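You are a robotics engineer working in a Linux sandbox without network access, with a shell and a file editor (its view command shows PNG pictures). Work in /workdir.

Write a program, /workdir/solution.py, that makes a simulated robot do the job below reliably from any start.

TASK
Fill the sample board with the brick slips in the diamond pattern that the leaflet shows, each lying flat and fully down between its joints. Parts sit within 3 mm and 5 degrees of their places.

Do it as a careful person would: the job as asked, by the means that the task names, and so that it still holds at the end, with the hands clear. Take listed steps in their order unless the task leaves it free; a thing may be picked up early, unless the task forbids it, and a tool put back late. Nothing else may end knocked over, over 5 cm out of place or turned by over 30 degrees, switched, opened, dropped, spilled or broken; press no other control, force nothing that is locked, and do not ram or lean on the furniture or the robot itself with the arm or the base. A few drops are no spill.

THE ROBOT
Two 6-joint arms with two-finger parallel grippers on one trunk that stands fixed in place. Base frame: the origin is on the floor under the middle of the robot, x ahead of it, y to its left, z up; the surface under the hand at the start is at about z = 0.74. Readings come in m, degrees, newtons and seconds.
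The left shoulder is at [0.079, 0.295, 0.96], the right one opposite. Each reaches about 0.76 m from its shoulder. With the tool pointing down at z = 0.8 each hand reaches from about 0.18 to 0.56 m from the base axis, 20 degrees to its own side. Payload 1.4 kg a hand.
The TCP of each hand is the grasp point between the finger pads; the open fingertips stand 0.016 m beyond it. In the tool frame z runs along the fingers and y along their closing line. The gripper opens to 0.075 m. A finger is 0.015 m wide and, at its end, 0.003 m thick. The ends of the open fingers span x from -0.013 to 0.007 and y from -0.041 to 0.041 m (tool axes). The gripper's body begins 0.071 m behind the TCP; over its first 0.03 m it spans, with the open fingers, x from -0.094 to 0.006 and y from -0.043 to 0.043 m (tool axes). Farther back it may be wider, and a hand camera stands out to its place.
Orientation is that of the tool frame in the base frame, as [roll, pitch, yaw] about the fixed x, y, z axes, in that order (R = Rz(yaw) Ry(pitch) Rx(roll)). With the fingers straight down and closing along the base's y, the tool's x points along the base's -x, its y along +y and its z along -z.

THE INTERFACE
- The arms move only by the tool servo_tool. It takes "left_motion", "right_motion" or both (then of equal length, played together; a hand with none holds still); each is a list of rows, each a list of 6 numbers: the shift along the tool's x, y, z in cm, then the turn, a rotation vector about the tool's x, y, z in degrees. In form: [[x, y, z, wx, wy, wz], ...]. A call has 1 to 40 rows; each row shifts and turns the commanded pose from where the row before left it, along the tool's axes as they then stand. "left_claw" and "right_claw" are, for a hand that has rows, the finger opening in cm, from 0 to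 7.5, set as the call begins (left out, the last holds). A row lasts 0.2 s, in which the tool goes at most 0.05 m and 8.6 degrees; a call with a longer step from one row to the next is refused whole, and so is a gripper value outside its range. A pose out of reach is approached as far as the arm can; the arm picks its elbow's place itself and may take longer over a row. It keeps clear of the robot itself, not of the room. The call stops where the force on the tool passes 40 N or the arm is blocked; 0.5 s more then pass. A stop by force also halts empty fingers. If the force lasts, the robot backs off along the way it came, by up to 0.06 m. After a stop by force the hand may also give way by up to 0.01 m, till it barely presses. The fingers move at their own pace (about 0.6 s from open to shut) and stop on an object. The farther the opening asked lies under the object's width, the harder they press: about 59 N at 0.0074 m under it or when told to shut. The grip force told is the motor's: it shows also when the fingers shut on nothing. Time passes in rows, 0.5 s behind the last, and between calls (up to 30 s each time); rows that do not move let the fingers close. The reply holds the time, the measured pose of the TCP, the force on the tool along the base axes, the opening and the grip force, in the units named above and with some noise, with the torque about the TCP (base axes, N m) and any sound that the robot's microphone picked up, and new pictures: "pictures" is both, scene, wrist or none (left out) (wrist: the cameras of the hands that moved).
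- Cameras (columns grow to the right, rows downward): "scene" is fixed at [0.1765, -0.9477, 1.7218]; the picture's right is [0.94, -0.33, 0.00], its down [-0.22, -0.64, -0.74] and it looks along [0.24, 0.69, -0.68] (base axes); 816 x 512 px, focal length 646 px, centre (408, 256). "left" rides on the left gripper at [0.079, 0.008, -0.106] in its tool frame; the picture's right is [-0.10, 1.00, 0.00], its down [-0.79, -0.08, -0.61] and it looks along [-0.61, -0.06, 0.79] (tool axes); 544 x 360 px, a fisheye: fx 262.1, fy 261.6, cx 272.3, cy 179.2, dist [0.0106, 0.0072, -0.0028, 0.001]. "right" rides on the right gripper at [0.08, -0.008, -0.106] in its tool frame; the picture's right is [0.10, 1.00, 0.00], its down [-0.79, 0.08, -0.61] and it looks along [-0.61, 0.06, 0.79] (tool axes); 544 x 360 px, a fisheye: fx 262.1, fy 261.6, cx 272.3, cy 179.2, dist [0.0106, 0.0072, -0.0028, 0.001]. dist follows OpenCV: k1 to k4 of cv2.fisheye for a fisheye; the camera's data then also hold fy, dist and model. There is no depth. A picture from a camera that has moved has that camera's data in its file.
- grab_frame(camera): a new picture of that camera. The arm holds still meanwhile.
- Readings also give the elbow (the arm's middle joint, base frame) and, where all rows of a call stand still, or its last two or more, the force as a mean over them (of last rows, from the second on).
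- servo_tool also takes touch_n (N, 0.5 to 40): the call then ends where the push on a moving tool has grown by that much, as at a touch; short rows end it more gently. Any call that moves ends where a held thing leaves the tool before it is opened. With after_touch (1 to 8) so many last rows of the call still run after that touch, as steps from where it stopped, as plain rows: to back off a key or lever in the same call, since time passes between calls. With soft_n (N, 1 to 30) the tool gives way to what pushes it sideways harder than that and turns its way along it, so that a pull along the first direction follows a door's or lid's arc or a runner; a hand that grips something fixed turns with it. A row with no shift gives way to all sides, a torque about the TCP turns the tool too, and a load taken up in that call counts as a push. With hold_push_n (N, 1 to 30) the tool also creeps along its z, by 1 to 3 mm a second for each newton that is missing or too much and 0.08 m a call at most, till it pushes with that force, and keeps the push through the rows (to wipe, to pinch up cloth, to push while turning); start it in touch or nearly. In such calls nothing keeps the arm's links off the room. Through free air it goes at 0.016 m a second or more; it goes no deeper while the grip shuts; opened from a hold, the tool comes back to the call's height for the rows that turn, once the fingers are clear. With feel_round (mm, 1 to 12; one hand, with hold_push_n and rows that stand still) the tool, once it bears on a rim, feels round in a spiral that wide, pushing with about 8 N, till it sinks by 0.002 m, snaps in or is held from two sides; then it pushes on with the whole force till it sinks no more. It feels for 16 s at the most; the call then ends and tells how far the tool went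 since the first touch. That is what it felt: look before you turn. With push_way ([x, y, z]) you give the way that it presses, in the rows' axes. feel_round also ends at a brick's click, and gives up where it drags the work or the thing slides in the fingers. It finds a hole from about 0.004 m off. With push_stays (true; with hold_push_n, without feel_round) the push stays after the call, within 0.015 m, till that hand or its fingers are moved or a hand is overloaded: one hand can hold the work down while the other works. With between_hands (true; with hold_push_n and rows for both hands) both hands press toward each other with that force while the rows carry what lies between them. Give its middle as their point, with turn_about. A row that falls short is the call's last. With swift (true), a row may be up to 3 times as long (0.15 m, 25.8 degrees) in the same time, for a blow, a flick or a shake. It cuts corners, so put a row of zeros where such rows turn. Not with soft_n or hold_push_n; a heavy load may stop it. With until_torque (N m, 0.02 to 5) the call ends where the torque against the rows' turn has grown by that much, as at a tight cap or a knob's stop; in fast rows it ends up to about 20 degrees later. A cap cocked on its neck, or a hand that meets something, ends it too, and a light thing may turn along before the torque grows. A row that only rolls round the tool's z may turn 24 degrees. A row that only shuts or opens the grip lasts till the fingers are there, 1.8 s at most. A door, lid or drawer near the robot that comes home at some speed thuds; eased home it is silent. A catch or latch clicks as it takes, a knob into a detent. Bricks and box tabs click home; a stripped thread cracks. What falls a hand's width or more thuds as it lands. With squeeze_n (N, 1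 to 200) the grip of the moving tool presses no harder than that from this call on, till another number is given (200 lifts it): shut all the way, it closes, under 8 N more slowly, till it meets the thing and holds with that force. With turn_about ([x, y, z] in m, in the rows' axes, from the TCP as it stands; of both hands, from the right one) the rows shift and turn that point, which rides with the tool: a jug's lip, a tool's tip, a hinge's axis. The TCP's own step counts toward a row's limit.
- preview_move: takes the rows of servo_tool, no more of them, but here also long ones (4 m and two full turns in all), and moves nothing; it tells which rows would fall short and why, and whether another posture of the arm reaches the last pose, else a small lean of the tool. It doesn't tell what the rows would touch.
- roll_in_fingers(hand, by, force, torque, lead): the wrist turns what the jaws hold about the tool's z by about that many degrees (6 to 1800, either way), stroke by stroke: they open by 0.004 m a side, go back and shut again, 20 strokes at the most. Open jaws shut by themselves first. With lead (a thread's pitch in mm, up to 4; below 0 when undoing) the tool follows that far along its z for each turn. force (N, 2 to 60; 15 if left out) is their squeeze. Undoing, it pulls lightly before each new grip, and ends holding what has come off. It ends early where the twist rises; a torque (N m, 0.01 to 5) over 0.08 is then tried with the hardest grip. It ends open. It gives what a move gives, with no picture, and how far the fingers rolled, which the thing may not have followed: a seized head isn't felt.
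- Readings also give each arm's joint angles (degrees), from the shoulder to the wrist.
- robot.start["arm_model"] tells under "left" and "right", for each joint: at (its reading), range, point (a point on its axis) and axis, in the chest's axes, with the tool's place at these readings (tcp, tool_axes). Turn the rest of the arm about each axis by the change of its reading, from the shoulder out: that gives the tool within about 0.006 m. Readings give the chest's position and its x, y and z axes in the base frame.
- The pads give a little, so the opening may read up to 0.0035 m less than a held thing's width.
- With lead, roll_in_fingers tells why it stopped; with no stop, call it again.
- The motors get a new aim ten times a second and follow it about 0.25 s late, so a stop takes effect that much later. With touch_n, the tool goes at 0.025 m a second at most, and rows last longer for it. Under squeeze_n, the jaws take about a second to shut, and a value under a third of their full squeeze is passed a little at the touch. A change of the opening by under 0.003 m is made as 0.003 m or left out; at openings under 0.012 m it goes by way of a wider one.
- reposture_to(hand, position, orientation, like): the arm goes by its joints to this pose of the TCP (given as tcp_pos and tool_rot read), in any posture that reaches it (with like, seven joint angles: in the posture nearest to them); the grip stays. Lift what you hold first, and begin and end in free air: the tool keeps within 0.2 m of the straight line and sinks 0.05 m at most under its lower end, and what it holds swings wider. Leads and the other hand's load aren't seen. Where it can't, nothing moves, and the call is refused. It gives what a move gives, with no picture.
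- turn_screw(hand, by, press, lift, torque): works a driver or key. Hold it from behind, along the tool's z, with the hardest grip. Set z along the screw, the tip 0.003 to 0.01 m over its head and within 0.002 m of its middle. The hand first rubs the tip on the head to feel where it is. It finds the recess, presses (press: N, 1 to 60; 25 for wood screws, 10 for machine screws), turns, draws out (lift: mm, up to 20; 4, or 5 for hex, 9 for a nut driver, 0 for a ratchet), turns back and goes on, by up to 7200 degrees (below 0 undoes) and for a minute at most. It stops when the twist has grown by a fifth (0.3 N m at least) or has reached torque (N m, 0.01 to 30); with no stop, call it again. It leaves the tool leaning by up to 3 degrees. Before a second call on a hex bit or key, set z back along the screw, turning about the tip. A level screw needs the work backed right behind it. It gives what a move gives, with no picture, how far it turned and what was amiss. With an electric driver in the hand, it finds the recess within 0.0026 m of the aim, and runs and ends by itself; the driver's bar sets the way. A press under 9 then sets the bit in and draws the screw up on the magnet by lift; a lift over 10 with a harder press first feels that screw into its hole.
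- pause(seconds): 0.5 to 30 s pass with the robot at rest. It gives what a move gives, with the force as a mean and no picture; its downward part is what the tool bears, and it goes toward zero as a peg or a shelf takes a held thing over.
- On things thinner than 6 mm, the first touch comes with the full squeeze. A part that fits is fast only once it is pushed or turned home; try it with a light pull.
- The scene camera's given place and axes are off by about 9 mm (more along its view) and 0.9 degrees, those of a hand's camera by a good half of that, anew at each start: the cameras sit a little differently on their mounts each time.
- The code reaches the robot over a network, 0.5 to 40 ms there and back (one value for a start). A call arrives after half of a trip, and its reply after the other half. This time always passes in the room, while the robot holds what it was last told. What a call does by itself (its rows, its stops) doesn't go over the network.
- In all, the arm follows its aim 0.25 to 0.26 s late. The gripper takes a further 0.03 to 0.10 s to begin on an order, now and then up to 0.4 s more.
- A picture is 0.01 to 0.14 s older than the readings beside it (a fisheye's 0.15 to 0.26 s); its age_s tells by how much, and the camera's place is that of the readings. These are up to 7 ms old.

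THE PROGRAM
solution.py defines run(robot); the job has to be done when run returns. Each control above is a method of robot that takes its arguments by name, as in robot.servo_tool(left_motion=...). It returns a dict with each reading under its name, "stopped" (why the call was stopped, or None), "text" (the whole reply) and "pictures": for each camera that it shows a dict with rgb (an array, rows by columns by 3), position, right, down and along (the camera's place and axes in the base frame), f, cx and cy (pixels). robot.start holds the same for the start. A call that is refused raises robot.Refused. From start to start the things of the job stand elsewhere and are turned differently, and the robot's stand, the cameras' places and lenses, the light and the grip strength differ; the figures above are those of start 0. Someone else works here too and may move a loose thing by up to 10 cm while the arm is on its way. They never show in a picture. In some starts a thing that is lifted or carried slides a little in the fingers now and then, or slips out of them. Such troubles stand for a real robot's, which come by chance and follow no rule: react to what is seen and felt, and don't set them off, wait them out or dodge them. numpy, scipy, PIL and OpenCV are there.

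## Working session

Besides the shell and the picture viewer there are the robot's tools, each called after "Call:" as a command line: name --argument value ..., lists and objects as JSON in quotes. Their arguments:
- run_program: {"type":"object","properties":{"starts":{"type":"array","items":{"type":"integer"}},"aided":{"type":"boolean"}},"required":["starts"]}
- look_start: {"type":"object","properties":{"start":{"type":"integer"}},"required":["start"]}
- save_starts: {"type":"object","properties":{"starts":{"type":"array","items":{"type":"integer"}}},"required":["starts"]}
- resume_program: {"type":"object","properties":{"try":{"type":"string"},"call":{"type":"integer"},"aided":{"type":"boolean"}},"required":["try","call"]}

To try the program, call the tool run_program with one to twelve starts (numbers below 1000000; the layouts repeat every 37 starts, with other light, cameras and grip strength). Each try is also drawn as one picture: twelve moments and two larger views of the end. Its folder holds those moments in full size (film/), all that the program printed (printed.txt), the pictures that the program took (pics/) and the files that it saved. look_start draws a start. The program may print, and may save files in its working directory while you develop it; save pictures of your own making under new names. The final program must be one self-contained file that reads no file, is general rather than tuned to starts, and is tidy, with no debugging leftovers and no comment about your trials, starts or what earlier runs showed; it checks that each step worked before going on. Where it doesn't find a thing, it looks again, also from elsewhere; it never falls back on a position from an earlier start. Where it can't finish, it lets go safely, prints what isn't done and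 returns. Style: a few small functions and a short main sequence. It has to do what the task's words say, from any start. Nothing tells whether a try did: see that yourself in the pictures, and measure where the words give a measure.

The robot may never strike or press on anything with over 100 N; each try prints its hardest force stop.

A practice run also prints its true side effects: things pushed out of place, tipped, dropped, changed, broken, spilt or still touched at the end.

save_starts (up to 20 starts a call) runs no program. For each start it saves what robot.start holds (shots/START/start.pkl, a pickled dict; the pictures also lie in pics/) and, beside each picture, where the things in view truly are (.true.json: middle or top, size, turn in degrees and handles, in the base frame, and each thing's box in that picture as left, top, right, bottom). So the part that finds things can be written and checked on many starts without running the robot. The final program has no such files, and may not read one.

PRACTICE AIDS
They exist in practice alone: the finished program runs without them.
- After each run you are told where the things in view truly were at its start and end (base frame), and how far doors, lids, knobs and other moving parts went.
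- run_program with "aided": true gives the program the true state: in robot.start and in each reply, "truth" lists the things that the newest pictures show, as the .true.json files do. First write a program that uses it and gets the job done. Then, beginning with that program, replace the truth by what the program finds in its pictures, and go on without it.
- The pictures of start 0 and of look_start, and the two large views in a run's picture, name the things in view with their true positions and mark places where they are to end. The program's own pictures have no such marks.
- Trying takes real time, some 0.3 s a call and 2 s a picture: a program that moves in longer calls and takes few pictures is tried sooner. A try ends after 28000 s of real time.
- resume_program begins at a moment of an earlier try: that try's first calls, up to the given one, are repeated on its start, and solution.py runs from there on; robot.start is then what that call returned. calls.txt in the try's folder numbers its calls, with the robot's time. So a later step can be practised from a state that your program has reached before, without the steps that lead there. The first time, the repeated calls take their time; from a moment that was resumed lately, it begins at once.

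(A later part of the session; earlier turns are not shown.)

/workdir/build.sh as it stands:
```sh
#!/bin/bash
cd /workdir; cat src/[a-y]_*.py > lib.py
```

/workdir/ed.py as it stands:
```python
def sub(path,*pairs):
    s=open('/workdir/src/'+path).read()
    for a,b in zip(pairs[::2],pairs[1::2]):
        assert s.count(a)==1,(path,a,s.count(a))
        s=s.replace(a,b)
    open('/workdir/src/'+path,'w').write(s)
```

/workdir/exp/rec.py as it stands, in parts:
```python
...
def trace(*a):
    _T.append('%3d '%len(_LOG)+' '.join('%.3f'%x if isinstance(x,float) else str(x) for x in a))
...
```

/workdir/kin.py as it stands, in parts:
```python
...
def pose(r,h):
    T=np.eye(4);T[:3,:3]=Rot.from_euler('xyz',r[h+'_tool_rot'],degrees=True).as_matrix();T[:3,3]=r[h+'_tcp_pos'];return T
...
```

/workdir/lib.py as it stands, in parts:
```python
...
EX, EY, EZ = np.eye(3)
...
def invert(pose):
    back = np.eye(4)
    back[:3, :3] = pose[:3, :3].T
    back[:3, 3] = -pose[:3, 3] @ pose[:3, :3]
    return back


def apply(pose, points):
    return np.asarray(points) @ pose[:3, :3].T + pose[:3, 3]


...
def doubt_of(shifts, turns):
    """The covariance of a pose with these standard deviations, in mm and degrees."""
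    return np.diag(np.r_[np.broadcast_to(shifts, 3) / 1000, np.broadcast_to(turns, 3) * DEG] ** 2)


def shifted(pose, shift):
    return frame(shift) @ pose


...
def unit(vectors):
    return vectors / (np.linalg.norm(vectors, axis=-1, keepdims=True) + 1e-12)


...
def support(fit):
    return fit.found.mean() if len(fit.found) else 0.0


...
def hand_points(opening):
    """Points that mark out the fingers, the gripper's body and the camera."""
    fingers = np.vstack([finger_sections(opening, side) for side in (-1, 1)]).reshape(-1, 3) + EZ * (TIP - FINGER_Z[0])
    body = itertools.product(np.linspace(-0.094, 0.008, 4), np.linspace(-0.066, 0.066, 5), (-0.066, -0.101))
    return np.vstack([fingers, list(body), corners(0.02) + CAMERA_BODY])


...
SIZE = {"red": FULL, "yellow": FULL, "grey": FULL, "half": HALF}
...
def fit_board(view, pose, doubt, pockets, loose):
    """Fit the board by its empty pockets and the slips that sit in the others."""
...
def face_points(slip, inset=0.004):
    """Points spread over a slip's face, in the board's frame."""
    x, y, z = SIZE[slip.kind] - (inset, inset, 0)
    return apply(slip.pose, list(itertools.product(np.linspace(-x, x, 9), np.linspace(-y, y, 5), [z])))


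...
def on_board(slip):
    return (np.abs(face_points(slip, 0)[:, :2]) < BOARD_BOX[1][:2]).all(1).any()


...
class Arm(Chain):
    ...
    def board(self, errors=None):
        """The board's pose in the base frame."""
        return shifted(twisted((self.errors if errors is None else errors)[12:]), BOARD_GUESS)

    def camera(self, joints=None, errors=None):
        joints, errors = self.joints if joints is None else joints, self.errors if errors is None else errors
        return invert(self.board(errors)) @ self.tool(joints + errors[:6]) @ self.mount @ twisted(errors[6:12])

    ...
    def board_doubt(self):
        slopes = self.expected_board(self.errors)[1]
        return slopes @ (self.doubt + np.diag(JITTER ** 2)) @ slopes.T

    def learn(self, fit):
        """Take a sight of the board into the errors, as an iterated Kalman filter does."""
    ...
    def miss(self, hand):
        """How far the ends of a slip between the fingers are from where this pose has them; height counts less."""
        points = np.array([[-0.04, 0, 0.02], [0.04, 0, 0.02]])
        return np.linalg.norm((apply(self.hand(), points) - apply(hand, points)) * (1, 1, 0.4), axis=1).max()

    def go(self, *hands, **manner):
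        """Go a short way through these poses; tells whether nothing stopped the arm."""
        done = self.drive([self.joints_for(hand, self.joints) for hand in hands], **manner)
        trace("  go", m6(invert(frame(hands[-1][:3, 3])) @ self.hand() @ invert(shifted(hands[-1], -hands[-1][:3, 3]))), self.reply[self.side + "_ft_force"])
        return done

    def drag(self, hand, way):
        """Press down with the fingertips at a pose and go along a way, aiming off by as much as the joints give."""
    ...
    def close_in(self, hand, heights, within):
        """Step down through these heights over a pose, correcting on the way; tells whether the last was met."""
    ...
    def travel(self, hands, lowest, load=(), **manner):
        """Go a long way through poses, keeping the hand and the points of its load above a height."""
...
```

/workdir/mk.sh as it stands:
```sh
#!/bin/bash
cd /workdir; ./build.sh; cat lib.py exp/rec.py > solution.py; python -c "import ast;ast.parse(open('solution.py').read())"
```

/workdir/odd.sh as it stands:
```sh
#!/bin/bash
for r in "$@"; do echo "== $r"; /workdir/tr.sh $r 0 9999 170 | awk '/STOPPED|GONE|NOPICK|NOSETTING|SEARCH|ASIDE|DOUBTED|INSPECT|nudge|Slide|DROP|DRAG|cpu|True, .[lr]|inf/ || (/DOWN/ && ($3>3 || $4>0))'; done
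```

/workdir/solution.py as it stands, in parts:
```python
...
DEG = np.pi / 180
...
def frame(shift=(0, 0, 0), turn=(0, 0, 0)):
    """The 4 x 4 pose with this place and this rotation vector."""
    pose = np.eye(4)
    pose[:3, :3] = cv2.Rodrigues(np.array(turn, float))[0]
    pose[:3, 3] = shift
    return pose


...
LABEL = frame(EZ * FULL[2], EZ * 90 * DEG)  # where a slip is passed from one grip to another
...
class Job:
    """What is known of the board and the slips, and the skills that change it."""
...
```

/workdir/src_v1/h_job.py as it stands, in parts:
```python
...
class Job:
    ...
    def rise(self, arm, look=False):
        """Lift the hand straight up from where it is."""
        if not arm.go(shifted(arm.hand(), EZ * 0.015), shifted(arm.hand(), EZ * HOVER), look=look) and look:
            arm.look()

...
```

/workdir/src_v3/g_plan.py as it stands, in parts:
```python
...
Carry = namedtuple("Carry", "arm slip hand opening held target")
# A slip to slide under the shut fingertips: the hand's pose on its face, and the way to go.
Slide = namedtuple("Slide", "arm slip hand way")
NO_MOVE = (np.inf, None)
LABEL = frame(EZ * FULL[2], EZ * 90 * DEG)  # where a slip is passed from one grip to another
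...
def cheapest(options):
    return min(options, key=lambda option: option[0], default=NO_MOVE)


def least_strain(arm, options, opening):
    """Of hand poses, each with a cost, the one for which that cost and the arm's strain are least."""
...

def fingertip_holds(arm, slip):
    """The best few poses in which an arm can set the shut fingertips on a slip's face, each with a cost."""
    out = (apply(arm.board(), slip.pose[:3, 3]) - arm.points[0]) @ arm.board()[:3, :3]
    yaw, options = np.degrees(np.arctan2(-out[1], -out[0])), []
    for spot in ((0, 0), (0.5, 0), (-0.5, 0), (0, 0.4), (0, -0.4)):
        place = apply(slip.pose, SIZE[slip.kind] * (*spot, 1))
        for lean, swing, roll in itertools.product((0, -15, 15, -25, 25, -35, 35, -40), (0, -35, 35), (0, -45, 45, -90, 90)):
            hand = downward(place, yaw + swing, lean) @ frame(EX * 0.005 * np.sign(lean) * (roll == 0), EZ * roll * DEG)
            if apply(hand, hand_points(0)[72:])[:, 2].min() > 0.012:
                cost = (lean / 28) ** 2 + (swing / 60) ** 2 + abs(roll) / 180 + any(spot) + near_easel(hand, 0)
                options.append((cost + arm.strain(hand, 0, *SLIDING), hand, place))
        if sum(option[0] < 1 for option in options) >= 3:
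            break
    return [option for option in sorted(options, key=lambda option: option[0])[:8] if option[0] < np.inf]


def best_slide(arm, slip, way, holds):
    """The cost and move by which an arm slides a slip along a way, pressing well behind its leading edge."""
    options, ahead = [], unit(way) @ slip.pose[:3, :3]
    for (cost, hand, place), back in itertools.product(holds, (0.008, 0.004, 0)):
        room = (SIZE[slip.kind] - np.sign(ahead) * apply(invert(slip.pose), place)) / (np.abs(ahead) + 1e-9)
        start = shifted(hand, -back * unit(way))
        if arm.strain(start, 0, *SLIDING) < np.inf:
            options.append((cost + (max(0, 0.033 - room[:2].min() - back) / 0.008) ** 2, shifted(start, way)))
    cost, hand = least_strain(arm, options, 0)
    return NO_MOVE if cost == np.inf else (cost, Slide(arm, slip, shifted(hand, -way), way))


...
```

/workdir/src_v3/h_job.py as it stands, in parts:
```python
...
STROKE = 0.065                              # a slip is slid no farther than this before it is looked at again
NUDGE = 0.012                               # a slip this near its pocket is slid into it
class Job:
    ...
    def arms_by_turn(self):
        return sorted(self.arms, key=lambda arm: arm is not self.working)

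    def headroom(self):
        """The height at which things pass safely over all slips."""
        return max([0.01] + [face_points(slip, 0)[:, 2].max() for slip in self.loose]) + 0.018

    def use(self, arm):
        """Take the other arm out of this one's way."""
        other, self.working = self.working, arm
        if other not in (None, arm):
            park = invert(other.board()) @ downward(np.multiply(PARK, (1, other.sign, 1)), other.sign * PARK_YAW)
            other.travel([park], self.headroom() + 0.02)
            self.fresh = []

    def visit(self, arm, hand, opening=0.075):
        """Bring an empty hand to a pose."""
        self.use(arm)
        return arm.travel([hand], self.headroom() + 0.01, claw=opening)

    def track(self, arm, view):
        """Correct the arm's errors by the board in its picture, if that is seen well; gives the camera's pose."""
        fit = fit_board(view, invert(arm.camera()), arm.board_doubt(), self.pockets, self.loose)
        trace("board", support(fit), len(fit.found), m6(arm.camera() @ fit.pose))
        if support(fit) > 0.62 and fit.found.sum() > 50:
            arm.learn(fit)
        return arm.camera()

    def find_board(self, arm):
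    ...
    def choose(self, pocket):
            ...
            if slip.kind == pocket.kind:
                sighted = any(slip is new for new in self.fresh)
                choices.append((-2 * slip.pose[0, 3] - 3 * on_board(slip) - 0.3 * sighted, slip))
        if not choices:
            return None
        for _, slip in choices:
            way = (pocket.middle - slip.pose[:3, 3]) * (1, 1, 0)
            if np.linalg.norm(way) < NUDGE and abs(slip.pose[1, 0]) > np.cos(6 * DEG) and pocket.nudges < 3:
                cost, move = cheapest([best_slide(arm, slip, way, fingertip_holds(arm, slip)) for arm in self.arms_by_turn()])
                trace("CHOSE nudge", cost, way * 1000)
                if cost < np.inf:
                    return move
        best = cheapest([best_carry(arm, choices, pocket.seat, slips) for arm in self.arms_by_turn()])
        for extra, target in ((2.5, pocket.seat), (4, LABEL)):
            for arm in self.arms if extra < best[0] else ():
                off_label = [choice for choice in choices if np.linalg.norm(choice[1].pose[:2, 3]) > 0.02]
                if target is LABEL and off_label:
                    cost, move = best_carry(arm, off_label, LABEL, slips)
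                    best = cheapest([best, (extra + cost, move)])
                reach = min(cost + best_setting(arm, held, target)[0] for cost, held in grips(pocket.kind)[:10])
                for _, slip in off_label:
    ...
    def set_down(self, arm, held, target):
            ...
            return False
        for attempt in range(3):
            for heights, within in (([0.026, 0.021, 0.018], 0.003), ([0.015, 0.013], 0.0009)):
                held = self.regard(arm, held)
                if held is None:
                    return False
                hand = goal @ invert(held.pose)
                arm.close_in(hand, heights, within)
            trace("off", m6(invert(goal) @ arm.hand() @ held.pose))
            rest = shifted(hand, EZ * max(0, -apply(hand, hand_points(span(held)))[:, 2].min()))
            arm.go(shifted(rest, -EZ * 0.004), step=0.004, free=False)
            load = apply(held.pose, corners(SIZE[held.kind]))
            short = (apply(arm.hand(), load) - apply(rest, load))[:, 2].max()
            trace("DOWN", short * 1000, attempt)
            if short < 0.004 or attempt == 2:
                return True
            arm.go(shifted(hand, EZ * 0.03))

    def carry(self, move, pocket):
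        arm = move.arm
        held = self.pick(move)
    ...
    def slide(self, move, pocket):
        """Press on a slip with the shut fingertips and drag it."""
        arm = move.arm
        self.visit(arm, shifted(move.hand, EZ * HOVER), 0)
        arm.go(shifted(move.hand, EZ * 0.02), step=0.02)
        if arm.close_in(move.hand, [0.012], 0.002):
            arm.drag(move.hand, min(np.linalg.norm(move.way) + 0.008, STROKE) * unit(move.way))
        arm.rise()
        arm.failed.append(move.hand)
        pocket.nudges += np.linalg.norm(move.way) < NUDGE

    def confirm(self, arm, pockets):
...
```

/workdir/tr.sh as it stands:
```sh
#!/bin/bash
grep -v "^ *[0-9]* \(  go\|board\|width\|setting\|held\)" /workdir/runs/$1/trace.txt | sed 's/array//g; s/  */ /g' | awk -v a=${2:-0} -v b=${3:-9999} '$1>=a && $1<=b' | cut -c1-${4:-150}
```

```bash
cd /workdir && grep -l "was blocked" runs/*/trace.txt; python - <<'E'
from ed import sub
sub('g_plan.py',
'''# A slip to slide under the shut fingertips: the hand's pose on its face, and the way to go.
Slide = namedtuple("Slide", "arm slip hand way")
''','''# A slip to slide with the shut fingertips: the hand's pose on its face or, to push it, beside it, and the way to go.
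Slide = namedtuple("Slide", "arm slip hand way push")
''',
'''def fingertip_holds(arm, slip):
    """The best few poses in which an arm can set the shut fingertips on a slip's face, each with a cost."""
    out = (apply(arm.board(), slip.pose[:3, 3]) - arm.points[0]) @ arm.board()[:3, :3]
    yaw, options = np.degrees(np.arctan2(-out[1], -out[0])), []
    for spot in ((0, 0), (0.5, 0), (-0.5, 0), (0, 0.4), (0, -0.4)):
        place = apply(slip.pose, SIZE[slip.kind] * (*spot, 1))
''','''def fingertip_holds(arm, slip, spots=((0, 0), (0.5, 0), (-0.5, 0), (0, 0.4), (0, -0.4))):
    """The best few poses in which an arm can set the shut fingertips on a slip's face, each with a cost."""
    out = (apply(arm.board(), slip.pose[:3, 3]) - arm.points[0]) @ arm.board()[:3, :3]
    yaw, options = np.degrees(np.arctan2(-out[1], -out[0])), []
    for spot in spots:
        place = apply(slip.pose, SIZE[slip.kind] * (*spot, 1))
''',
'''    return NO_MOVE if cost == np.inf else (cost, Slide(arm, slip, shifted(hand, -way), way))
''','''    return NO_MOVE if cost == np.inf else (cost, Slide(arm, slip, shifted(hand, -way), way, False))


def best_nudge(arm, slip, pocket):
    """The cost and move that push a slip off the joint it rests on; once it is down, the fingertips pass over it."""
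    off = pocket.middle - slip.pose[:3, 3] + 0.06 * slip.pose[:3, 2]
    axis = np.abs(off[:2]).argmax()
    ahead = np.sign(off[axis]) * np.eye(3)[axis]
    rear = (face_points(slip, 0) @ ahead).min() - 0.004
    way, options = ahead * (pocket.middle @ ahead - pocket.cell[axis] + 0.014 - rear), []
    for cost, hand, _ in fingertip_holds(arm, slip, [-np.rint(ahead @ slip.pose[:3, :2])]):
        points = apply(hand, hand_points(0))
        low = points[points[:, 2] < points[:, 2].min() + 0.009]
        options.append((cost, shifted(hand, ahead * (rear - (low @ ahead).max()) + EZ * (0.0135 - low[:, 2].min()))))
    cost, hand = least_strain(arm, options, 0)
    return cheapest([(cost, Slide(arm, slip, hand, way, True))]) if cost < np.inf else NO_MOVE
''')
sub('g_plan.py','''    return cheapest([(cost, Slide(arm, slip, hand, way, True))]) if cost < np.inf else NO_MOVE
''','''    return NO_MOVE if cost == np.inf else (cost, Slide(arm, slip, hand, way, True))
''')
sub('h_job.py',
'''        self.use(arm)
        return arm.travel([hand], self.headroom() + 0.01, claw=opening)
''','''        self.use(arm)
        if arm.hand()[2, 3] < 0.03:
            arm.rise()
        return arm.travel([hand], self.headroom() + 0.01, claw=opening)
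''',
'''        fit = fit_board(view, invert(arm.camera()), arm.board_doubt(), self.pockets, self.loose)
        trace("board", support(fit), len(fit.found), m6(arm.camera() @ fit.pose))
        if support(fit) > 0.62 and fit.found.sum() > 50:
            arm.learn(fit)
        return arm.camera()
''','''        for more_doubt, least_support, least_found in ((0, 0.62, 50), (doubt_of(10, 2), 0.72, 100)):
            fit = fit_board(view, invert(arm.camera()), arm.board_doubt() + more_doubt, self.pockets, self.loose)
            trace("board" if least_found == 50 else "WIDE", support(fit), len(fit.found), m6(arm.camera() @ fit.pose))
            if support(fit) > least_support and fit.found.sum() > least_found:
                arm.learn(fit)
                break
            if len(fit.found) < 100:
                break
        return arm.camera()
''',
'''                cost, move = cheapest([best_slide(arm, slip, way, fingertip_holds(arm, slip)) for arm in self.arms_by_turn()])
                trace("CHOSE nudge", cost, way * 1000)
                if cost < np.inf:
                    return move
''','''                cost, move = cheapest([best_nudge(arm, slip, pocket) for arm in self.arms_by_turn()])
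                if move is None:
                    cost, move = cheapest([best_slide(arm, slip, way, fingertip_holds(arm, slip)) for arm in self.arms])
                trace("CHOSE nudge", cost, way * 1000, move and (move.push, move.way * 1000))
                if move is not None:
                    return move
''',
'''            trace("off", m6(invert(goal) @ arm.hand() @ held.pose))
''','''            trace("off", m6(invert(goal) @ arm.hand() @ held.pose))
            if arm.miss(shifted(hand, EZ * 0.013)) > 0.005:
                trace("MISSED", arm.miss(shifted(hand, EZ * 0.013)) * 1000)
                arm.travel([over], self.headroom(), [load])
                continue
''',
'''            arm.go(shifted(hand, EZ * 0.03))

''','''            arm.go(shifted(hand, EZ * 0.03))
        return False

''',
'''        """Press on a slip with the shut fingertips and drag it."""
''','''        """Push a slip with the shut fingertips, or press on it and drag it."""
''',
'''        if arm.close_in(move.hand, [0.012], 0.002):
            arm.drag(move.hand, min(np.linalg.norm(move.way) + 0.008, STROKE) * unit(move.way))
        arm.rise()
        arm.failed.append(move.hand)
        pocket.nudges += np.linalg.norm(move.way) < NUDGE
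''','''        if move.push and arm.close_in(move.hand, [0.012, 0.002], 0.0015):
            arm.go(move.hand, shifted(move.hand, move.way), step=0.003, free=False)
        elif not move.push and arm.close_in(move.hand, [0.012], 0.002):
            arm.drag(move.hand, min(np.linalg.norm(move.way) + 0.008, STROKE) * unit(move.way))
        arm.rise()
        arm.failed.append(move.hand)
        pocket.nudges += on_board(move.slip)
''')
E
sed -n '/def set_down/,/def slide/p' src/h_job.py
```

```text
runs/012_start19/trace.txt
runs/016_start47/trace.txt
    def set_down(self, arm, held, target):
        """Lower the held slip onto its target, again if it catches on a joint; tells whether it is still held."""
        _, hand = best_setting(arm, held, target)
        if hand is None:
            trace("NOSETTING")
            return False
        goal = hand @ held.pose
        trace("setting", m6(invert(target) @ goal), m6(held.pose))
        load = apply(held.pose, corners(SIZE[held.kind]))
        over = shifted(hand, EZ * (self.headroom() - apply(hand, load)[:, 2].min()))
        start = arm.hand()[:3, 3]
        round_laid = start[0] > over[0, 3] and abs(start[1]) > 0.22
        way = [shifted(over, EY * (np.sign(start[1]) * 0.24 - over[1, 3]))] * int(round_laid) + [over]
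        if not arm.travel(way, self.headroom(), [load]):
            return False
        for attempt in range(3):
            for heights, within in (([0.026, 0.021, 0.018], 0.003), ([0.015, 0.013], 0.0009)):
                held = self.regard(arm, held)
                if held is None:
                    return False
                hand = goal @ invert(held.pose)
                arm.close_in(hand, heights, within)
            trace("off", m6(invert(goal) @ arm.hand() @ held.pose))
            if arm.miss(shifted(hand, EZ * 0.013)) > 0.005:
                trace("MISSED", arm.miss(shifted(hand, EZ * 0.013)) * 1000)
                arm.travel([over], self.headroom(), [load])
                continue
            rest = shifted(hand, EZ * max(0, -apply(hand, hand_points(span(held)))[:, 2].min()))
            arm.go(shifted(rest, -EZ * 0.004), step=0.004, free=False)
            load = apply(held.pose, corners(SIZE[held.kind]))
            short = (apply(arm.hand(), load) - apply(rest, load))[:, 2].max()
            trace("DOWN", short * 1000, attempt)
            if short < 0.004 or attempt == 2:
                return True
            arm.go(shifted(hand, EZ * 0.03))
        return False

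    def carry(self, move, pocket):
        arm = move.arm
        held = self.pick(move)
        done = held is not None and self.set_down(arm, held, move.target)
        if not done and arm.opening > 0.01 and held is not None:
            arm.travel([shifted(move.hand, EZ * HOVER)], self.headroom() + 0.02)
            arm.go(shifted(move.hand, EZ * 0.004), free=False)
        arm.claw(span(move.held) + 0.007)
        arm.rise()
        if done and move.target is pocket.seat:
            pocket.filled = True
            pocket.filled = pocket in self.confirm(arm, [pocket])

    def slide(self, move, pocket):
```

```bash
cd /workdir && cat > exp/off.py <<'E'

_rng2=np.random.default_rng(OSEED);_sd0=Job.set_down;_seen=set()
def _sd(self,arm,held,target):
    key=tuple(target[:2,3].round(3))
    if target is not LABEL and key not in _seen and _rng2.random()<POFF:
        m=_rng2.integers(5);a,b=_rng2.choice([-1,1],2)*_rng2.uniform(.0035,.0065,2)
        d=[(a,0,0),(a,0,0),(0,b,0),(a,b,0),(a/2,0,0)][m];yaw=b/.005*4*(m==4)
        trace('OFFSET',np.array(d)*1e3,yaw);target=shifted(target,d)@frame(turn=EZ*yaw*DEG)
    _seen.add(key)
    return _sd0(self,arm,held,target)
Job.set_down=_sd
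E
cat > mko.sh <<'E'
#!/bin/bash
cd /workdir; ./mk.sh; echo "OSEED,POFF=$1,$2" >> solution.py; cat exp/off.py >> solution.py
E
chmod +x mko.sh; ./mk.sh
```

```text
(no output)
```

Call:
run_program --starts '[54,81,41,45]' --aided true

```text
start 54: the program ran to its end; ended at 1008 s after 507 calls; force stops 0; side effects: none; picture: runs/024_start54/film.png
truly, at the start (base frame, m): red brick slip middle [0.563, -0.201, 0.75], turned -90.0 degrees; yellow brick slip middle [0.384, 0.448, 0.75], turned -81.0 degrees; red brick slip middle [0.313, -0.385, 0.75], turned -88.0 degrees; red half slip middle [0.576, -0.33, 0.75], turned -69.0 degrees; grey brick slip middle [0.398, 0.321, 0.75], turned -95.0 degrees; grey brick slip middle [0.387, -0.227, 0.75], turned -90.0 degrees; red half slip middle [0.677, 0.417, 0.75], turned -60.0 degrees; grey brick slip middle [0.403, -0.369, 0.75], turned -92.0 degrees; grey brick slip middle [0.462, -0.221, 0.75], turned -82.0 degrees; red half slip middle [0.49, -0.354, 0.75], turned -86.0 degrees; grey brick slip middle [0.569, 0.325, 0.75], turned -95.0 degrees; grey brick slip middle [0.286, -0.228, 0.75], turned -93.0 degrees; red half slip middle [0.53, 0.443, 0.75], turned -96.0 degrees; red brick slip middle [0.479, 0.313, 0.75], turned -89.0 degrees; yellow brick slip middle [0.308, 0.307, 0.75], turned -91.0 degrees; red brick slip middle [0.287, 0.448, 0.75], turned -83.0 degrees
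truly, at the end (base frame, m): red brick slip middle [0.544, -0.06, 0.762], turned -90.0 degrees; yellow brick slip middle [0.545, 0.05, 0.762], turned 90.0 degrees; red brick slip middle [0.304, -0.059, 0.762], turned 90.0 degrees; red half slip middle [0.364, -0.087, 0.762], turned 90.0 degrees; grey brick slip middle [0.426, 0.16, 0.762], turned -90.0 degrees; grey brick slip middle [0.364, -0.005, 0.762], turned 90.0 degrees; red half slip middle [0.365, 0.188, 0.762], turned -90.0 degrees; grey brick slip middle [0.424, -0.06, 0.762], turned 90.0 degrees; grey brick slip middle [0.485, -0.005, 0.762], turned 90.0 degrees; red half slip middle [0.484, -0.087, 0.762], turned 90.0 degrees; grey brick slip middle [0.485, 0.104, 0.762], turned -90.0 degrees; grey brick slip middle [0.364, 0.104, 0.762], turned -90.0 degrees; red half slip middle [0.485, 0.187, 0.762], turned -90.0 degrees; red brick slip middle [0.546, 0.16, 0.762], turned 90.0 degrees; yellow brick slip middle [0.304, 0.049, 0.762], turned -90.0 degrees; red brick slip middle [0.304, 0.159, 0.762], turned -90.0 degrees

start 81: the program ran to its end; ended at 1092 s after 506 calls; force stops 0; side effects: none; picture: runs/024_start81/film.png
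truly, at the start (base frame, m): red brick slip middle [0.504, -0.213, 0.75], turned -105.0 degrees; yellow brick slip middle [0.297, 0.458, 0.75], turned -81.0 degrees; red brick slip middle [0.184, -0.353, 0.75], turned -107.0 degrees; red half slip middle [0.472, -0.36, 0.75], turned -72.0 degrees; grey brick slip middle [0.283, 0.325, 0.75], turned -97.0 degrees; grey brick slip middle [0.297, -0.2, 0.75], turned -85.0 degrees; red half slip middle [0.543, 0.354, 0.75], turned -94.0 degrees; grey brick slip middle [0.28, -0.359, 0.75], turned -92.0 degrees; grey brick slip middle [0.377, -0.197, 0.75], turned -88.0 degrees; red half slip middle [0.363, -0.313, 0.75], turned -92.0 degrees; grey brick slip middle [0.442, 0.303, 0.75], turned -86.0 degrees; grey brick slip middle [0.198, -0.211, 0.75], turned -84.0 degrees; red half slip middle [0.431, 0.406, 0.75], turned -105.0 degrees; red brick slip middle [0.36, 0.331, 0.75], turned -92.0 degrees; yellow brick slip middle [0.198, 0.301, 0.75], turned -80.0 degrees; red brick slip middle [0.182, 0.474, 0.75], turned -68.0 degrees
truly, at the end (base frame, m): red brick slip middle [0.445, -0.059, 0.762], turned 90.0 degrees; yellow brick slip middle [0.445, 0.05, 0.762], turned -90.0 degrees; red brick slip middle [0.206, -0.059, 0.762], turned -90.0 degrees; red half slip middle [0.385, -0.087, 0.762], turned 90.0 degrees; grey brick slip middle [0.386, 0.105, 0.762], turned -90.0 degrees; grey brick slip middle [0.325, 0.16, 0.762], turned -89.0 degrees; red half slip middle [0.384, 0.187, 0.762], turned 90.0 degrees; grey brick slip middle [0.264, -0.004, 0.762], turned 90.0 degrees; grey brick slip middle [0.325, -0.059, 0.762], turned 90.0 degrees; red half slip middle [0.264, 0.187, 0.762], turned -90.0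 degrees; grey brick slip middle [0.384, -0.005, 0.762], turned -90.0 degrees; grey brick slip middle [0.265, 0.105, 0.762], turned 90.0 degrees; red half slip middle [0.265, -0.087, 0.762], turned 90.0 degrees; red brick slip middle [0.446, 0.159, 0.762], turned -90.0 degrees; yellow brick slip middle [0.205, 0.05, 0.762], turned -90.0 degrees; red brick slip middle [0.205, 0.161, 0.762], turned -90.0 degrees

start 41: the program ran to its end; ended at 962 s after 465 calls; force stops 0; side effects: none; picture: runs/024_start41/film.png
truly, at the start (base frame, m): red brick slip middle [0.599, -0.249, 0.75], turned -89.0 degrees; yellow brick slip middle [0.394, 0.437, 0.75], turned -103.0 degrees; red brick slip middle [0.283, -0.409, 0.75], turned -94.0 degrees; red half slip middle [0.676, -0.335, 0.75], turned -125.0 degrees; grey brick slip middle [0.38, 0.266, 0.75], turned -83.0 degrees; grey brick slip middle [0.395, -0.262, 0.75], turned -89.0 degrees; red half slip middle [0.56, 0.395, 0.75], turned -79.0 degrees; grey brick slip middle [0.359, -0.392, 0.75], turned -90.0 degrees; grey brick slip middle [0.512, -0.254, 0.75], turned -63.0 degrees; red half slip middle [0.465, -0.424, 0.75], turned -107.0 degrees; grey brick slip middle [0.573, 0.263, 0.75], turned -101.0 degrees; grey brick slip middle [0.284, -0.254, 0.75], turned -96.0 degrees; red half slip middle [0.477, 0.404, 0.75], turned -83.0 degrees; red brick slip middle [0.475, 0.254, 0.75], turned -67.0 degrees; yellow brick slip middle [0.297, 0.263, 0.75], turned -90.0 degrees; red brick slip middle [0.307, 0.446, 0.75], turned -96.0 degrees
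truly, at the end (base frame, m): red brick slip middle [0.304, 0.11, 0.762], turned 90.0 degrees; yellow brick slip middle [0.546, 0.0, 0.762], turned -90.0 degrees; red brick slip middle [0.546, -0.11, 0.762], turned -90.0 degrees; red half slip middle [0.365, 0.138, 0.762], turned -90.0 degrees; grey brick slip middle [0.425, 0.11, 0.762], turned -90.0 degrees; grey brick slip middle [0.425, -0.11, 0.762], turned 90.0 degrees; red half slip middle [0.484, 0.137, 0.762], turned -90.0 degrees; grey brick slip middle [0.364, -0.055, 0.762], turned 90.0 degrees; grey brick slip middle [0.485, -0.055, 0.762], turned 91.0 degrees; red half slip middle [0.485, -0.137, 0.762], turned -90.0 degrees; grey brick slip middle [0.486, 0.055, 0.762], turned 90.0 degrees; grey brick slip middle [0.365, 0.056, 0.762], turned 90.0 degrees; red half slip middle [0.365, -0.138, 0.762], turned -90.0 degrees; red brick slip middle [0.545, 0.11, 0.762], turned 90.0 degrees; yellow brick slip middle [0.305, 0.0, 0.762], turned -90.0 degrees; red brick slip middle [0.305, -0.11, 0.762], turned 90.0 degrees

start 45: the program ran to its end; ended at 778 s after 429 calls; force stops 0; side effects: none; picture: runs/024_start45/film.png
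truly, at the start (base frame, m): red brick slip middle [0.494, -0.362, 0.75], turned -92.0 degrees; yellow brick slip middle [0.352, 0.298, 0.75], turned -88.0 degrees; red brick slip middle [0.26, -0.541, 0.75], turned -85.0 degrees; red half slip middle [0.459, -0.532, 0.75], turned 4.0 degrees; grey brick slip middle [0.342, 0.182, 0.75], turned -90.0 degrees; grey brick slip middle [0.329, -0.355, 0.75], turned -97.0 degrees; red half slip middle [0.584, 0.255, 0.75], turned 19.0 degrees; grey brick slip middle [0.338, -0.498, 0.75], turned -91.0 degrees; grey brick slip middle [0.421, -0.365, 0.75], turned -88.0 degrees; red half slip middle [0.428, -0.457, 0.75], turned -90.0 degrees; grey brick slip middle [0.504, 0.159, 0.75], turned -88.0 degrees; grey brick slip middle [0.217, -0.374, 0.75], turned -100.0 degrees; red half slip middle [0.499, 0.299, 0.75], turned -65.0 degrees; red brick slip middle [0.433, 0.148, 0.75], turned -94.0 degrees; yellow brick slip middle [0.248, 0.159, 0.75], turned -99.0 degrees; red brick slip middle [0.229, 0.333, 0.75], turned -117.0 degrees
truly, at the end (base frame, m): red brick slip middle [0.496, -0.21, 0.762], turned -90.0 degrees; yellow brick slip middle [0.256, -0.101, 0.762], turned -90.0 degrees; red brick slip middle [0.255, -0.21, 0.762], turned -90.0 degrees; red half slip middle [0.315, -0.238, 0.762], turned -90.0 degrees; grey brick slip middle [0.375, 0.01, 0.762], turned -90.0 degrees; grey brick slip middle [0.316, -0.155, 0.762], turned 90.0 degrees; red half slip middle [0.315, 0.037, 0.762], turned -90.0 degrees; grey brick slip middle [0.376, -0.211, 0.762], turned -90.0 degrees; grey brick slip middle [0.435, -0.154, 0.762], turned -90.0 degrees; red half slip middle [0.436, -0.237, 0.762], turned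 -90.0 degrees; grey brick slip middle [0.435, -0.045, 0.762], turned -90.0 degrees; grey brick slip middle [0.315, -0.045, 0.762], turned -91.0 degrees; red half slip middle [0.436, 0.037, 0.762], turned -90.0 degrees; red brick slip middle [0.496, 0.009, 0.762], turned -90.0 degrees; yellow brick slip middle [0.495, -0.1, 0.762], turned -90.0 degrees; red brick slip middle [0.255, 0.01, 0.762], turned 90.0 degrees
```

```bash
cd /workdir; ./odd.sh 024_start54 024_start81 024_start41 024_start45 | cut -c1-170; grep -c WIDE runs/024*/trace.txt; grep -h "MISSED" runs/024*/trace.txt
```

```text
== 024_start54
 40 STOPPED stopped in row 8 (left hand): the held thing left the tool; the commanded pose is now the measured one []
169 STOPPED stopped in row 9 (left hand): the held thing left the tool; the commanded pose is now the measured one []
170 GONE
370 CHOSE half 3 6.284 ('Slide', False, 'left', ([252.1, 372.2, -13.3, -0.2, -0.2, 120. ]))
370 ASIDE
373 CHOSE half 3 6.405 ('Slide', False, 'left', ([254.7, 367.1, -13. , -0.3, -0.3, 118.9]))
380 DRAG [ 2. 0.8 1.6 -0.7 0.9 0.3] [-65.6 -1. -2.4] [-65. 0. 0.] [5.9, 0.7, 7.8]
404 DOWN 4.101 0
414 DOWN 7.551 1
423 DOWN 3.837 2
494 INSPECT
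508 cpu 112.971
== 024_start81
 89 NOPICK
 99 CHOSE red 0 4.737 ('Slide', False, 'left', ([-147.7, 425.5, -11. , 0.2, 0.3, 112.1]))
 99 ASIDE
240 DOWN 6.625 0
249 DOWN 0.700 1
301 CHOSE grey 3 3.734 ('Slide', False, 'right', ([-128.8, -259.8, -14.2, 0.2, -0.6, 95.8]))
301 ASIDE
303 CHOSE grey 3 3.927 ('Slide', False, 'right', ([-127.8, -262.2, -11. , 0. , -0. , 96. ]))
307 DRAG [-5.9 0.8 1.2 -0.3 -2. -0.5] [70.4 0.5 -2.7] [ 65. 0. 0.] [-5.5, -0.1, 7.9]
389 CHOSE yellow 4 7.407 ('Slide', False, 'left', ([-129.3, 251.1, -13. , 0.1, 0.6, 99.7]))
389 ASIDE
392 CHOSE yellow 4 7.341 ('Slide', False, 'left', ([-130.3, 252.7, -11.5, 0. , 0. , 99.1]))
397 DRAG [-33.1 38.8 2.7 -8.3 -6.9 1.3] [108.1 32.3 -15.7] [ 60.1 24.9 0. ] [-0.4, 0.0, 0.8]
422 CHOSE red 4 6.473 ('Slide', False, 'right', ([-142.1, -402.4, -13.2, 0.2, 0.1, 72.7]))
422 ASIDE
425 CHOSE red 4 6.835 ('Slide', False, 'right', ([-144. , -401.5, -11.1, 0. , -0. , 73.4]))
429 DRAG [ 0.4 -2.3 2.6 0.1 0. -0.1] [64.5 -2.5 -2.4] [ 65. 0. 0.] [-5.1, -1.2, 8.7]
455 CHOSE nudge 0.250 [ 1.9 -0.1 -0. ] (False, ([ 1.9, -0.1, -0. ]))
459 DRAG [-22.4 -2.7 9.3 0.7 -5.9 0.1] [32.2 2.2 -9.3] [ 9.9 -0.6 -0. ] [-2.0, -0.3, 1.4]
462 CHOSE red 4 8.453 ('Slide', False, 'left', ([-147.3, 424.4, -11.9, 0.4, 0.3, 111.8]))
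462 ASIDE
465 CHOSE red 4 8.124 ('Slide', False, 'left', ([-144.2, 423.4, -11.9, -0. , -0. , 111.4]))
469 DRAG [-7.9 5.2 -0.5 -1.1 -1.4 -0.3] [65. 32.4 -2.9] [ 60.1 24.9 0. ] [-5.2, -2.2, 8.7]
495 INSPECT
507 cpu 220.700
== 024_start41
 97 DOWN 4.295 0
107 DOWN -1.198 1
117 NOPICK
336 CHOSE half 3 6.337 ('Slide', False, 'right', ([ 247.9, -333.5, -11.9, 0.3, -0. , 56.4]))
336 ASIDE
339 CHOSE half 3 6.537 ('Slide', False, 'right', ([ 250.3, -334.8, -13.6, -0.2, -0.3, 54.8]))
343 DRAG [-4.7 -6. 2.8 1.6 -1.1 0.5] [-64.6 -29.3 -5.1] [-60.1 -24.9 0. ] [4.8, 0.9, 6.5]
426 STOPPED stopped in row 7 (right hand): the held thing left the tool; the commanded pose is now the measured one []
427 GONE
454 INSPECT
466 cpu 100.417
== 024_start45
127 STOPPED stopped in row 8 (left hand): the held thing left the tool; the commanded pose is now the measured one []
128 GONE
158 ASIDE
418 INSPECT
430 cpu 66.836
runs/024_start41/trace.txt:0
runs/024_start45/trace.txt:0
runs/024_start54/trace.txt:0
runs/024_start81/trace.txt:0
 80 MISSED 17.746
 82 MISSED 17.770
 84 MISSED 17.744
```

View /workdir/runs/024_start81/film.png

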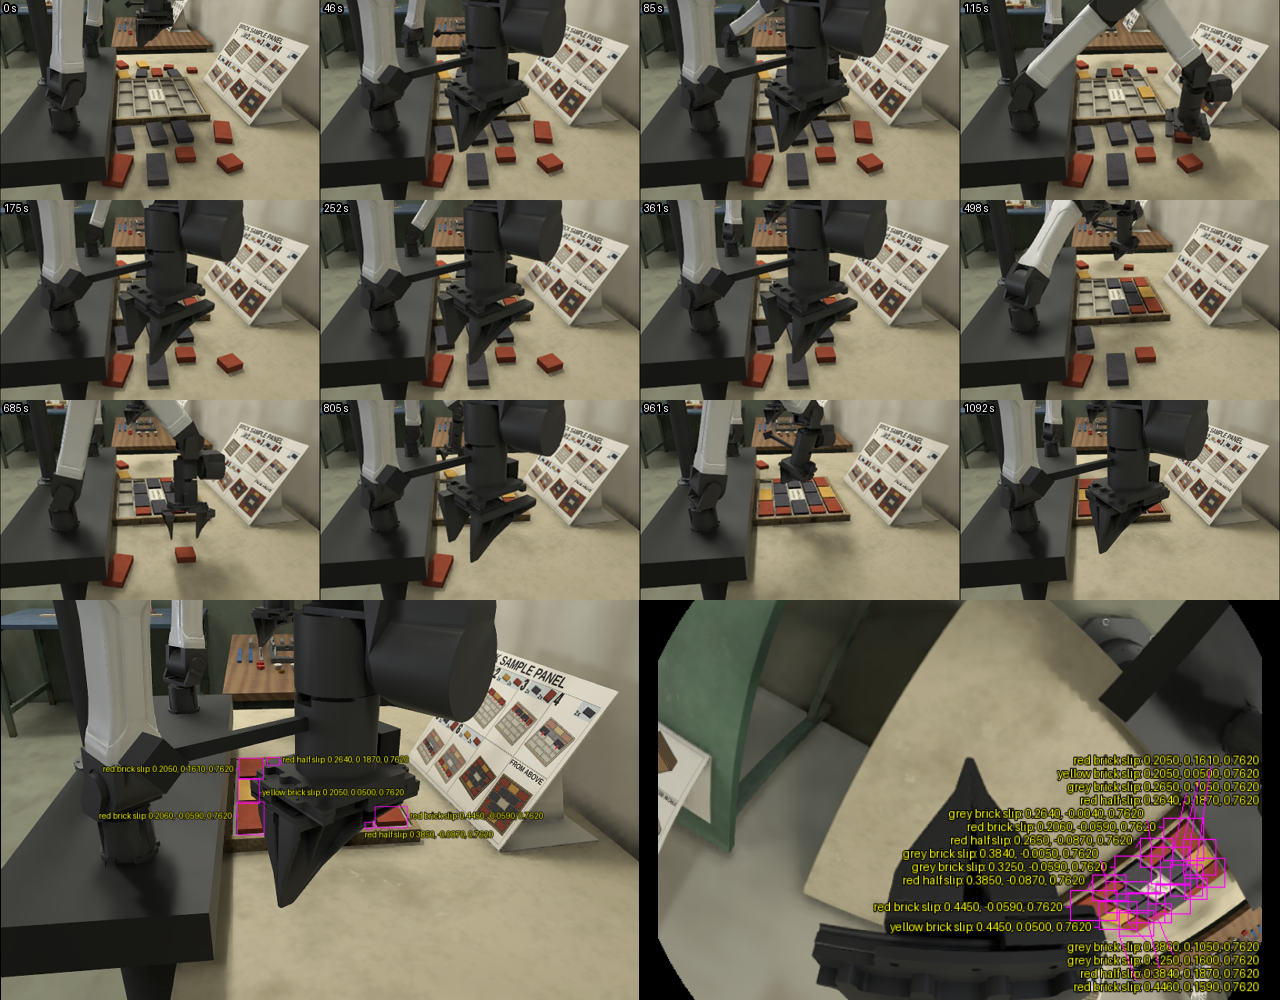

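```bash
cd /workdir && sed 's/array//g; s/  */ /g' runs/024_start81/trace.txt | awk '$1>=66 && $1<=112' | cut -c1-200
```

```text
 67 held False 0.800 40 [ 0. 0.1 -0.1 0.1 0.1 -0. ]
 67 board 0.819 243 [-3.3 -1.3 2. 0. -0.2 0.2]
 68 go [-1.1 0.9 -2.1 0.4 0.4 -0.1] [3.2, 2.3, -2.5]
 69 go [ 0.1 0.3 -0. 0.2 -0. -0.1] [0.8, 0.3, -1.7]
 70 go [ 0.3 0.2 1.6 -0.2 -0. -0. ] [-0.8, -1.5, -1.1]
 71 held False 0.825 40 [ 0. 0. 0.1 0.2 0.1 0. ]
 71 board 0.764 242 [-0.2 0.1 -0.3 -0.3 0.1 0.1]
 72 go [ 1.5 0.7 0.6 0.3 -0.3 0.1] [-1.6, -1.4, -1.2]
 73 go [-2.4 -1.6 -2.4 -0.6 0.5 0. ] [-2.9, -2.1, -1.9]
 74 go [ 2.8 0.9 2. 0.3 -0.4 -0.2] [1.9, 1.8, -2.4]
 75 go [-1.8 -0.2 -1.4 -0.1 0.2 0. ] [0.3, 0.3, -3.0]
 76 go [ 0.9 -0.1 1. -0.1 -0. -0. ] [-2.1, -2.4, -1.4]
 76 off [ 0.1 0.9 14. 0. -0.1 -0. ]
 77 go [-0.1 0.1 3.1 -0.2 -0.1 0.1] [1.3, 1.0, 0.7]
 77 DOWN -0.677 0
 80 board 0.819 287 [ 0.7 0.3 -0.1 0.1 -0.1 -0. ]
 80 CHECK red 0 -0.110 4 1.000 False 0.185 0.146
 80 CHOSE red 0 -0.065 ('Carry', False, 'left', ([ 32.3, 281.7, -12.8, 0.2, 0.3, 88.2]))
 83 board 0.879 33 [-3.6 0.9 -2.3 0.5 0.6 0.1]
 83 scan 14 [('red', 31, 290, -13, 0, 0, 88), ('yellow', -131, 253, -13, 0, 1, 100), ('grey', 113, 254, -14, 0, 0, 94), ('grey', -46, 275, -14, -1, 0, 83)]
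 83 CHOSE red 0 -0.363 ('Carry', False, 'left', ([ 31.3, 289.7, -13.5, 0.2, -0.1, 88.5]))
 84 go [-0. -1. -0.4 0.1 0.2 -0.3] [0.1, 0.3, 1.0]
 85 go [ 0.6 0.5 -0.7 -0. 0.1 0.3] [0.9, -0.2, -0.3]
 86 go [-1.3 -0.4 0.7 0.2 -0.3 -0.2] [-0.4, 1.0, 1.2]
 87 go [-0.3 -1. 1. -0. 0.1 0.2] [-0.2, 0.2, 1.1]
 88 width 0.000 36.600
 89 NOPICK
 93 board 1.000 48 [-4.6 1. -0.3 0.3 0.3 0.1]
 93 scan 13 [('yellow', -132, 253, -11, 0, 1, 100), ('half', 212, 304, -13, 0, 0, 86), ('grey', 113, 254, -14, 0, 0, 94), ('grey', -47, 276, -13, 0, 0, 82)]
 95 board 1.000 43 [-3.1 2.4 -0.7 0.4 0.8 0.1]
 95 scan 13 [('grey', 114, 256, -14, 0, 0, 94), ('yellow', -131, 253, -12, 0, 0, 100), ('half', 212, 306, -13, 0, 0, 86), ('grey', -47, 277, -13, 0, 0, 83)]
 97 board 1.000 47 [-2.9 2.3 -1.4 0.3 0.4 0.2]
 97 scan 13 [('yellow', -131, 254, -12, 0, 0, 100), ('half', 213, 306, -13, 0, 0, 86), ('grey', 114, 256, -15, 0, 0, 94), ('grey', -46, 277, -14, 0, 0, 83)]
 99 board 1.000 46 [-3.6 2.1 -0.5 0.1 0.7 0.1]
 99 scan 13 [('half', 213, 306, -13, 0, 0, 86), ('yellow', -131, 253, -12, 0, 0, 100), ('half', 101, 359, -12, 0, 0, 75), ('grey', -47, 277, -13, 0, 0, 83)]
 99 CHOSE red 0 4.737 ('Slide', False, 'left', ([-147.7, 425.5, -11. , 0.2, 0.3, 112.1]))
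 99 ASIDE
101 board 0.000 0 [-0. 0. 0. 0. 0. 0.]
101 scan 14 [('red', -151, 425, -11, 0, 0, 112), ('yellow', -134, 254, -11, 0, 0, 100), ('red', 26, 381, -12, 0, 0, 89)]
101 CHOSE red 0 -0.352 ('Carry', False, 'left', ([ 26. , 381.1, -12.3, -0. , 0.1, 88.9]))
103 board 0.000 0 [ 0. 0. 0. 0. 0. 0.]
103 scan 14 [('red', 30, 379, -13, 0, 0, 88), ('red', -147, 424, -12, 0, 0, 112), ('half', 101, 357, -14, 0, 0, 75), ('half', 212, 304, -14, 0, 0, 85)]
103 CHOSE red 0 -0.361 ('Carry', False, 'left', ([ 30.4, 378.7, -13.2, 0. , -0. , 88.3]))
104 go [-0.2 1.4 1.9 -0.1 -0.2 0.3] [-0.6, 0.4, 0.3]
105 go [ 1.7 -0.6 0.3 -0. -0.2 -0.2] [0.4, -0.7, 0.5]
106 go [ 0.8 0.9 -0.7 -0. -0.1 -0. ] [0.3, -0.6, 0.7]
107 go [ 1.6 -0.6 0.5 -0. -0.1 -0.1] [0.1, 0.7, 0.2]
108 width 0.050 51.000
110 held False 1.000 70 [ 2.2 0.1 0.3 0.5 -0. 0.4]
110 board 0.000 0 [ 0. 0. 0. 0. 0. 0.]
110 setting [ 0. 0. 0. 0. -0. -0.] [ 3.2 -0.1 12.7 -179.5 0.6 0.1]
112 held False 0.943 70 [ 0. -0. 0.1 0.1 0.1 0. ]
112 board 0.846 318 [-1. 1.6 -1.4 0.2 -0.1 0.2]
```

```bash
cd /workdir && sed 's/array//g; s/  */ /g' runs/024_start54/trace.txt | awk '$1>=392 && $1<=427' | cut -c1-160; echo;  sed 's/array//g; s/  */ /g' runs/024_start81/trace.txt | awk '$1>=441 && $1<=462' | cut -c1-160
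```

```text
392 held False 1.000 48 [ 0.1 1.4 -0.9 0.2 -0.5 0.1]
392 board 0.000 0 [ 0. 0. 0. 0. 0. 0.]
392 setting [ 0. 0. 0. 0. -0. 0.] [ 2.5 0.1 15.8 -108.5 -108.7 32.9]
394 held False 0.761 46 [-0.1 -0. 4.2 -8.1 0.3 -0.2]
394 board 0.735 393 [ 0.4 -1.5 -1.4 0.5 -0.2 -0. ]
395 go [-0.4 1.3 0.1 0.4 -0.6 0.4] [-1.6, 1.3, -0.6]
396 go [-0.5 0.9 -0.8 0.2 0.3 0.1] [-0.8, 0.1, -0.6]
397 go [ 0.3 -0.6 0.4 0.2 0. -0.2] [-0.1, 0.5, -0.4]
398 held False 0.957 47 [ 0.1 1.2 -3.6 7.5 -0.2 0.3]
398 board 0.760 409 [-0.9 -0. -0.4 -0.1 0.1 -0. ]
399 go [-0. -0.4 0.7 -0.6 0.3 -0.1] [0.0, -0.7, -1.6]
400 go [ 1.5 -0.4 1. -0.5 -0.6 0.1] [0.5, 0.6, 0.2]
401 go [-1. 0. -2.2 0.6 0.2 -0. ] [-1.1, 0.3, 0.2]
402 go [ 0.7 0.1 0.8 -0.1 -0.3 0.1] [1.8, -1.2, -2.3]
403 go [-0.3 -0.2 -0.5 0. 0.2 0. ] [-1.1, 1.2, 0.5]
403 off [-0.2 0.3 12.5 0.2 -0. 0. ]
404 go [-0.1 0.3 8.1 0. -0.1 0. ] [-6.6, 2.1, 12.6]
404 DOWN 4.101 0
405 go [-0.6 0.8 -0.4 -0.1 -0.1 0.2] [-0.8, -0.8, -1.5]
406 held False 0.830 47 [ 0.1 -0.2 -0.1 0.4 -0.2 0.2]
406 board 0.717 406 [ 1.6 1.4 0.7 -0. -0. 0.4]
407 go [ 0.3 -0.6 1.3 0.1 0.1 0. ] [-0.4, -0.4, -0.1]
408 go [-0.3 -0.3 -0.3 0.1 0.2 -0.1] [-0.3, -1.2, -0.5]
409 go [ 0.5 0.5 0.5 -0.2 -0.2 0.1] [-0.2, -0.2, 0.3]
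410 held False 0.792 48 [ 0. 0.1 0.1 0.2 0.2 -0. ]
410 board 0.697 403 [-0.4 0. 0.1 -0.1 -0. -0.1]
411 go [-1.6 0.6 -1.2 0.1 0.2 -0.3] [-0.6, 0.4, 0.9]
412 go [ 0.1 -0.9 0.5 -0.3 -0.1 -0. ] [-0.6, 0.9, 0.6]
413 go [ 0.5 -0.6 -0.2 0.1 -0.1 0. ] [-0.7, 0.4, -1.0]
413 off [-0.5 -0.5 12.8 -0.1 -0.1 0. ]
414 go [ 8.1 -1.3 10.3 -0.4 -2. -0.1] [-4.5, 0.2, 11.5]
414 DOWN 7.551 1
415 go [-0.1 0.9 0.2 0.1 -0.2 -0.2] [-1.6, 0.0, -2.0]
416 held False 0.875 48 [ 0. 0.7 1.9 -3.9 0.3 -0.2]
416 board 0.718 386 [ 0.1 -0.5 0.3 -0. 0. -0. ]
417 go [ 1.4 -0.3 -0.5 0.1 -0.3 0.1] [-1.9, 0.0, -0.7]
418 go [-0. 0.5 2.4 -0. 0.1 0. ] [0.4, -0.3, 0.2]
419 go [-1. 0.4 -0.2 0. 0.3 -0. ] [0.2, 0.6, -0.6]
420 held False 0.938 48 [ 0.1 -0.3 -1.9 3.9 -0.4 0.3]
420 board 0.719 417 [-0.7 0.2 -0.6 0.1 0.1 -0.1]
421 go [ 0.5 -0.4 -1.7 -0. 0.1 0.2] [2.1, -0.8, -1.5]
422 go [-0.1 -0.3 -0.3 -0.1 0.2 0.2] [1.8, -0.8, -1.7]
422 off [-0.3 0.1 12.7 0.2 0.1 0.2]
423 go [-1. 0.4 7.7 0.1 -0.1 -0.1] [-4.4, 0.1, 8.8]
423 DOWN 3.837 2
426 board 0.790 457 [-0.2 -1.6 -0.3 0. -0.4 -0. ]
426 CHECK half 3 0.138 4 0.904 False 0.768 0.204
426 CHOSE yellow 4 0.232 ('Carry', False, 'left', ([-115.8, 259.2, -13.5, -0. , -0. , 88.7]))

441 held False 1.000 72 [ 0. 0.5 0. 6.9 -0.2 0.3]
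441 board 0.000 0 [-0. -0. 0. 0. 0. 0.]
441 setting [ 0. -1.9 5. 180. 3.9 0.4] [ 1. -0.5 13. -173.1 0.4 0.2]
443 held False 0.903 72 [ 0.2 -0.1 0.5 0.7 -0.1 0.1]
443 board 0.892 158 [-3.5 -1.4 -2.8 -0.6 0.3 0.1]
444 go [ 0.5 0.9 0.3 -0.2 -0.1 0. ] [-0.1, -0.5, -2.0]
445 go [ 1.5 1.9 2.5 0.2 -0.2 -0.1] [-0.6, 0.1, -0.9]
446 go [-1.1 -1.8 -1.2 -0.3 0.4 -0. ] [0.6, -1.8, -0.8]
447 held False 0.875 72 [ 0.1 0.2 0.5 0.4 0.1 -0.2]
447 board 0.891 110 [ 0.7 -1.1 -0.5 -0.2 -0.1 -0.1]
448 go [-0.1 -0.2 0.9 -0. -0.2 -0.2] [-0.8, -0.6, -1.2]
449 go [-0.4 0.5 -0.1 0.1 0.1 0. ] [-1.2, -1.4, -0.8]
449 off [-0.5 -3.1 12.5 -0.1 0.1 0. ]
450 go [-0.5 -0.2 0.9 -0.1 0.2 -0.1] [0.1, -0.9, -0.3]
450 DOWN -2.863 0
453 board 0.829 181 [ 1.6 -0.2 0.4 -0.2 -0.2 -0.2]
453 CHECK red 4 -0.110 4 0.968 True 1.577 12.881
455 board 0.920 275 [-1.2 1.3 -0.1 -0. -0. 0.4]
455 CHECK red 4 -0.110 4 0.981 True 1.112 9.779
455 scan 2 [('red', -122, -110, 8, 5, 6, 90)]
455 CHOSE nudge 0.250 [ 1.9 -0.1 -0. ] (False, ([ 1.9, -0.1, -0. ]))
457 go [ 0.9 1.4 0.7 -0.1 -0. -0.2] [0.8, -0.3, 0.0]
458 go [-0.6 -1.1 -0.4 -0.1 -0. -0.2] [0.0, -0.1, 0.8]
459 DRAG [-22.4 -2.7 9.3 0.7 -5.9 0.1] [32.2 2.2 -9.3] [ 9.9 -0.6 -0. ] [-2.0, -0.3, 1.4]
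462 board 0.888 338 [ 0.2 -1. -0.6 -0.1 0.1 -0.3]
462 CHECK red 4 -0.110 4 0.983 False 0.849 0.439
462 scan 1 []
462 CHOSE red 4 8.453 ('Slide', False, 'left', ([-147.3, 424.4, -11.9, 0.4, 0.3, 111.8]))
462 ASIDE
```

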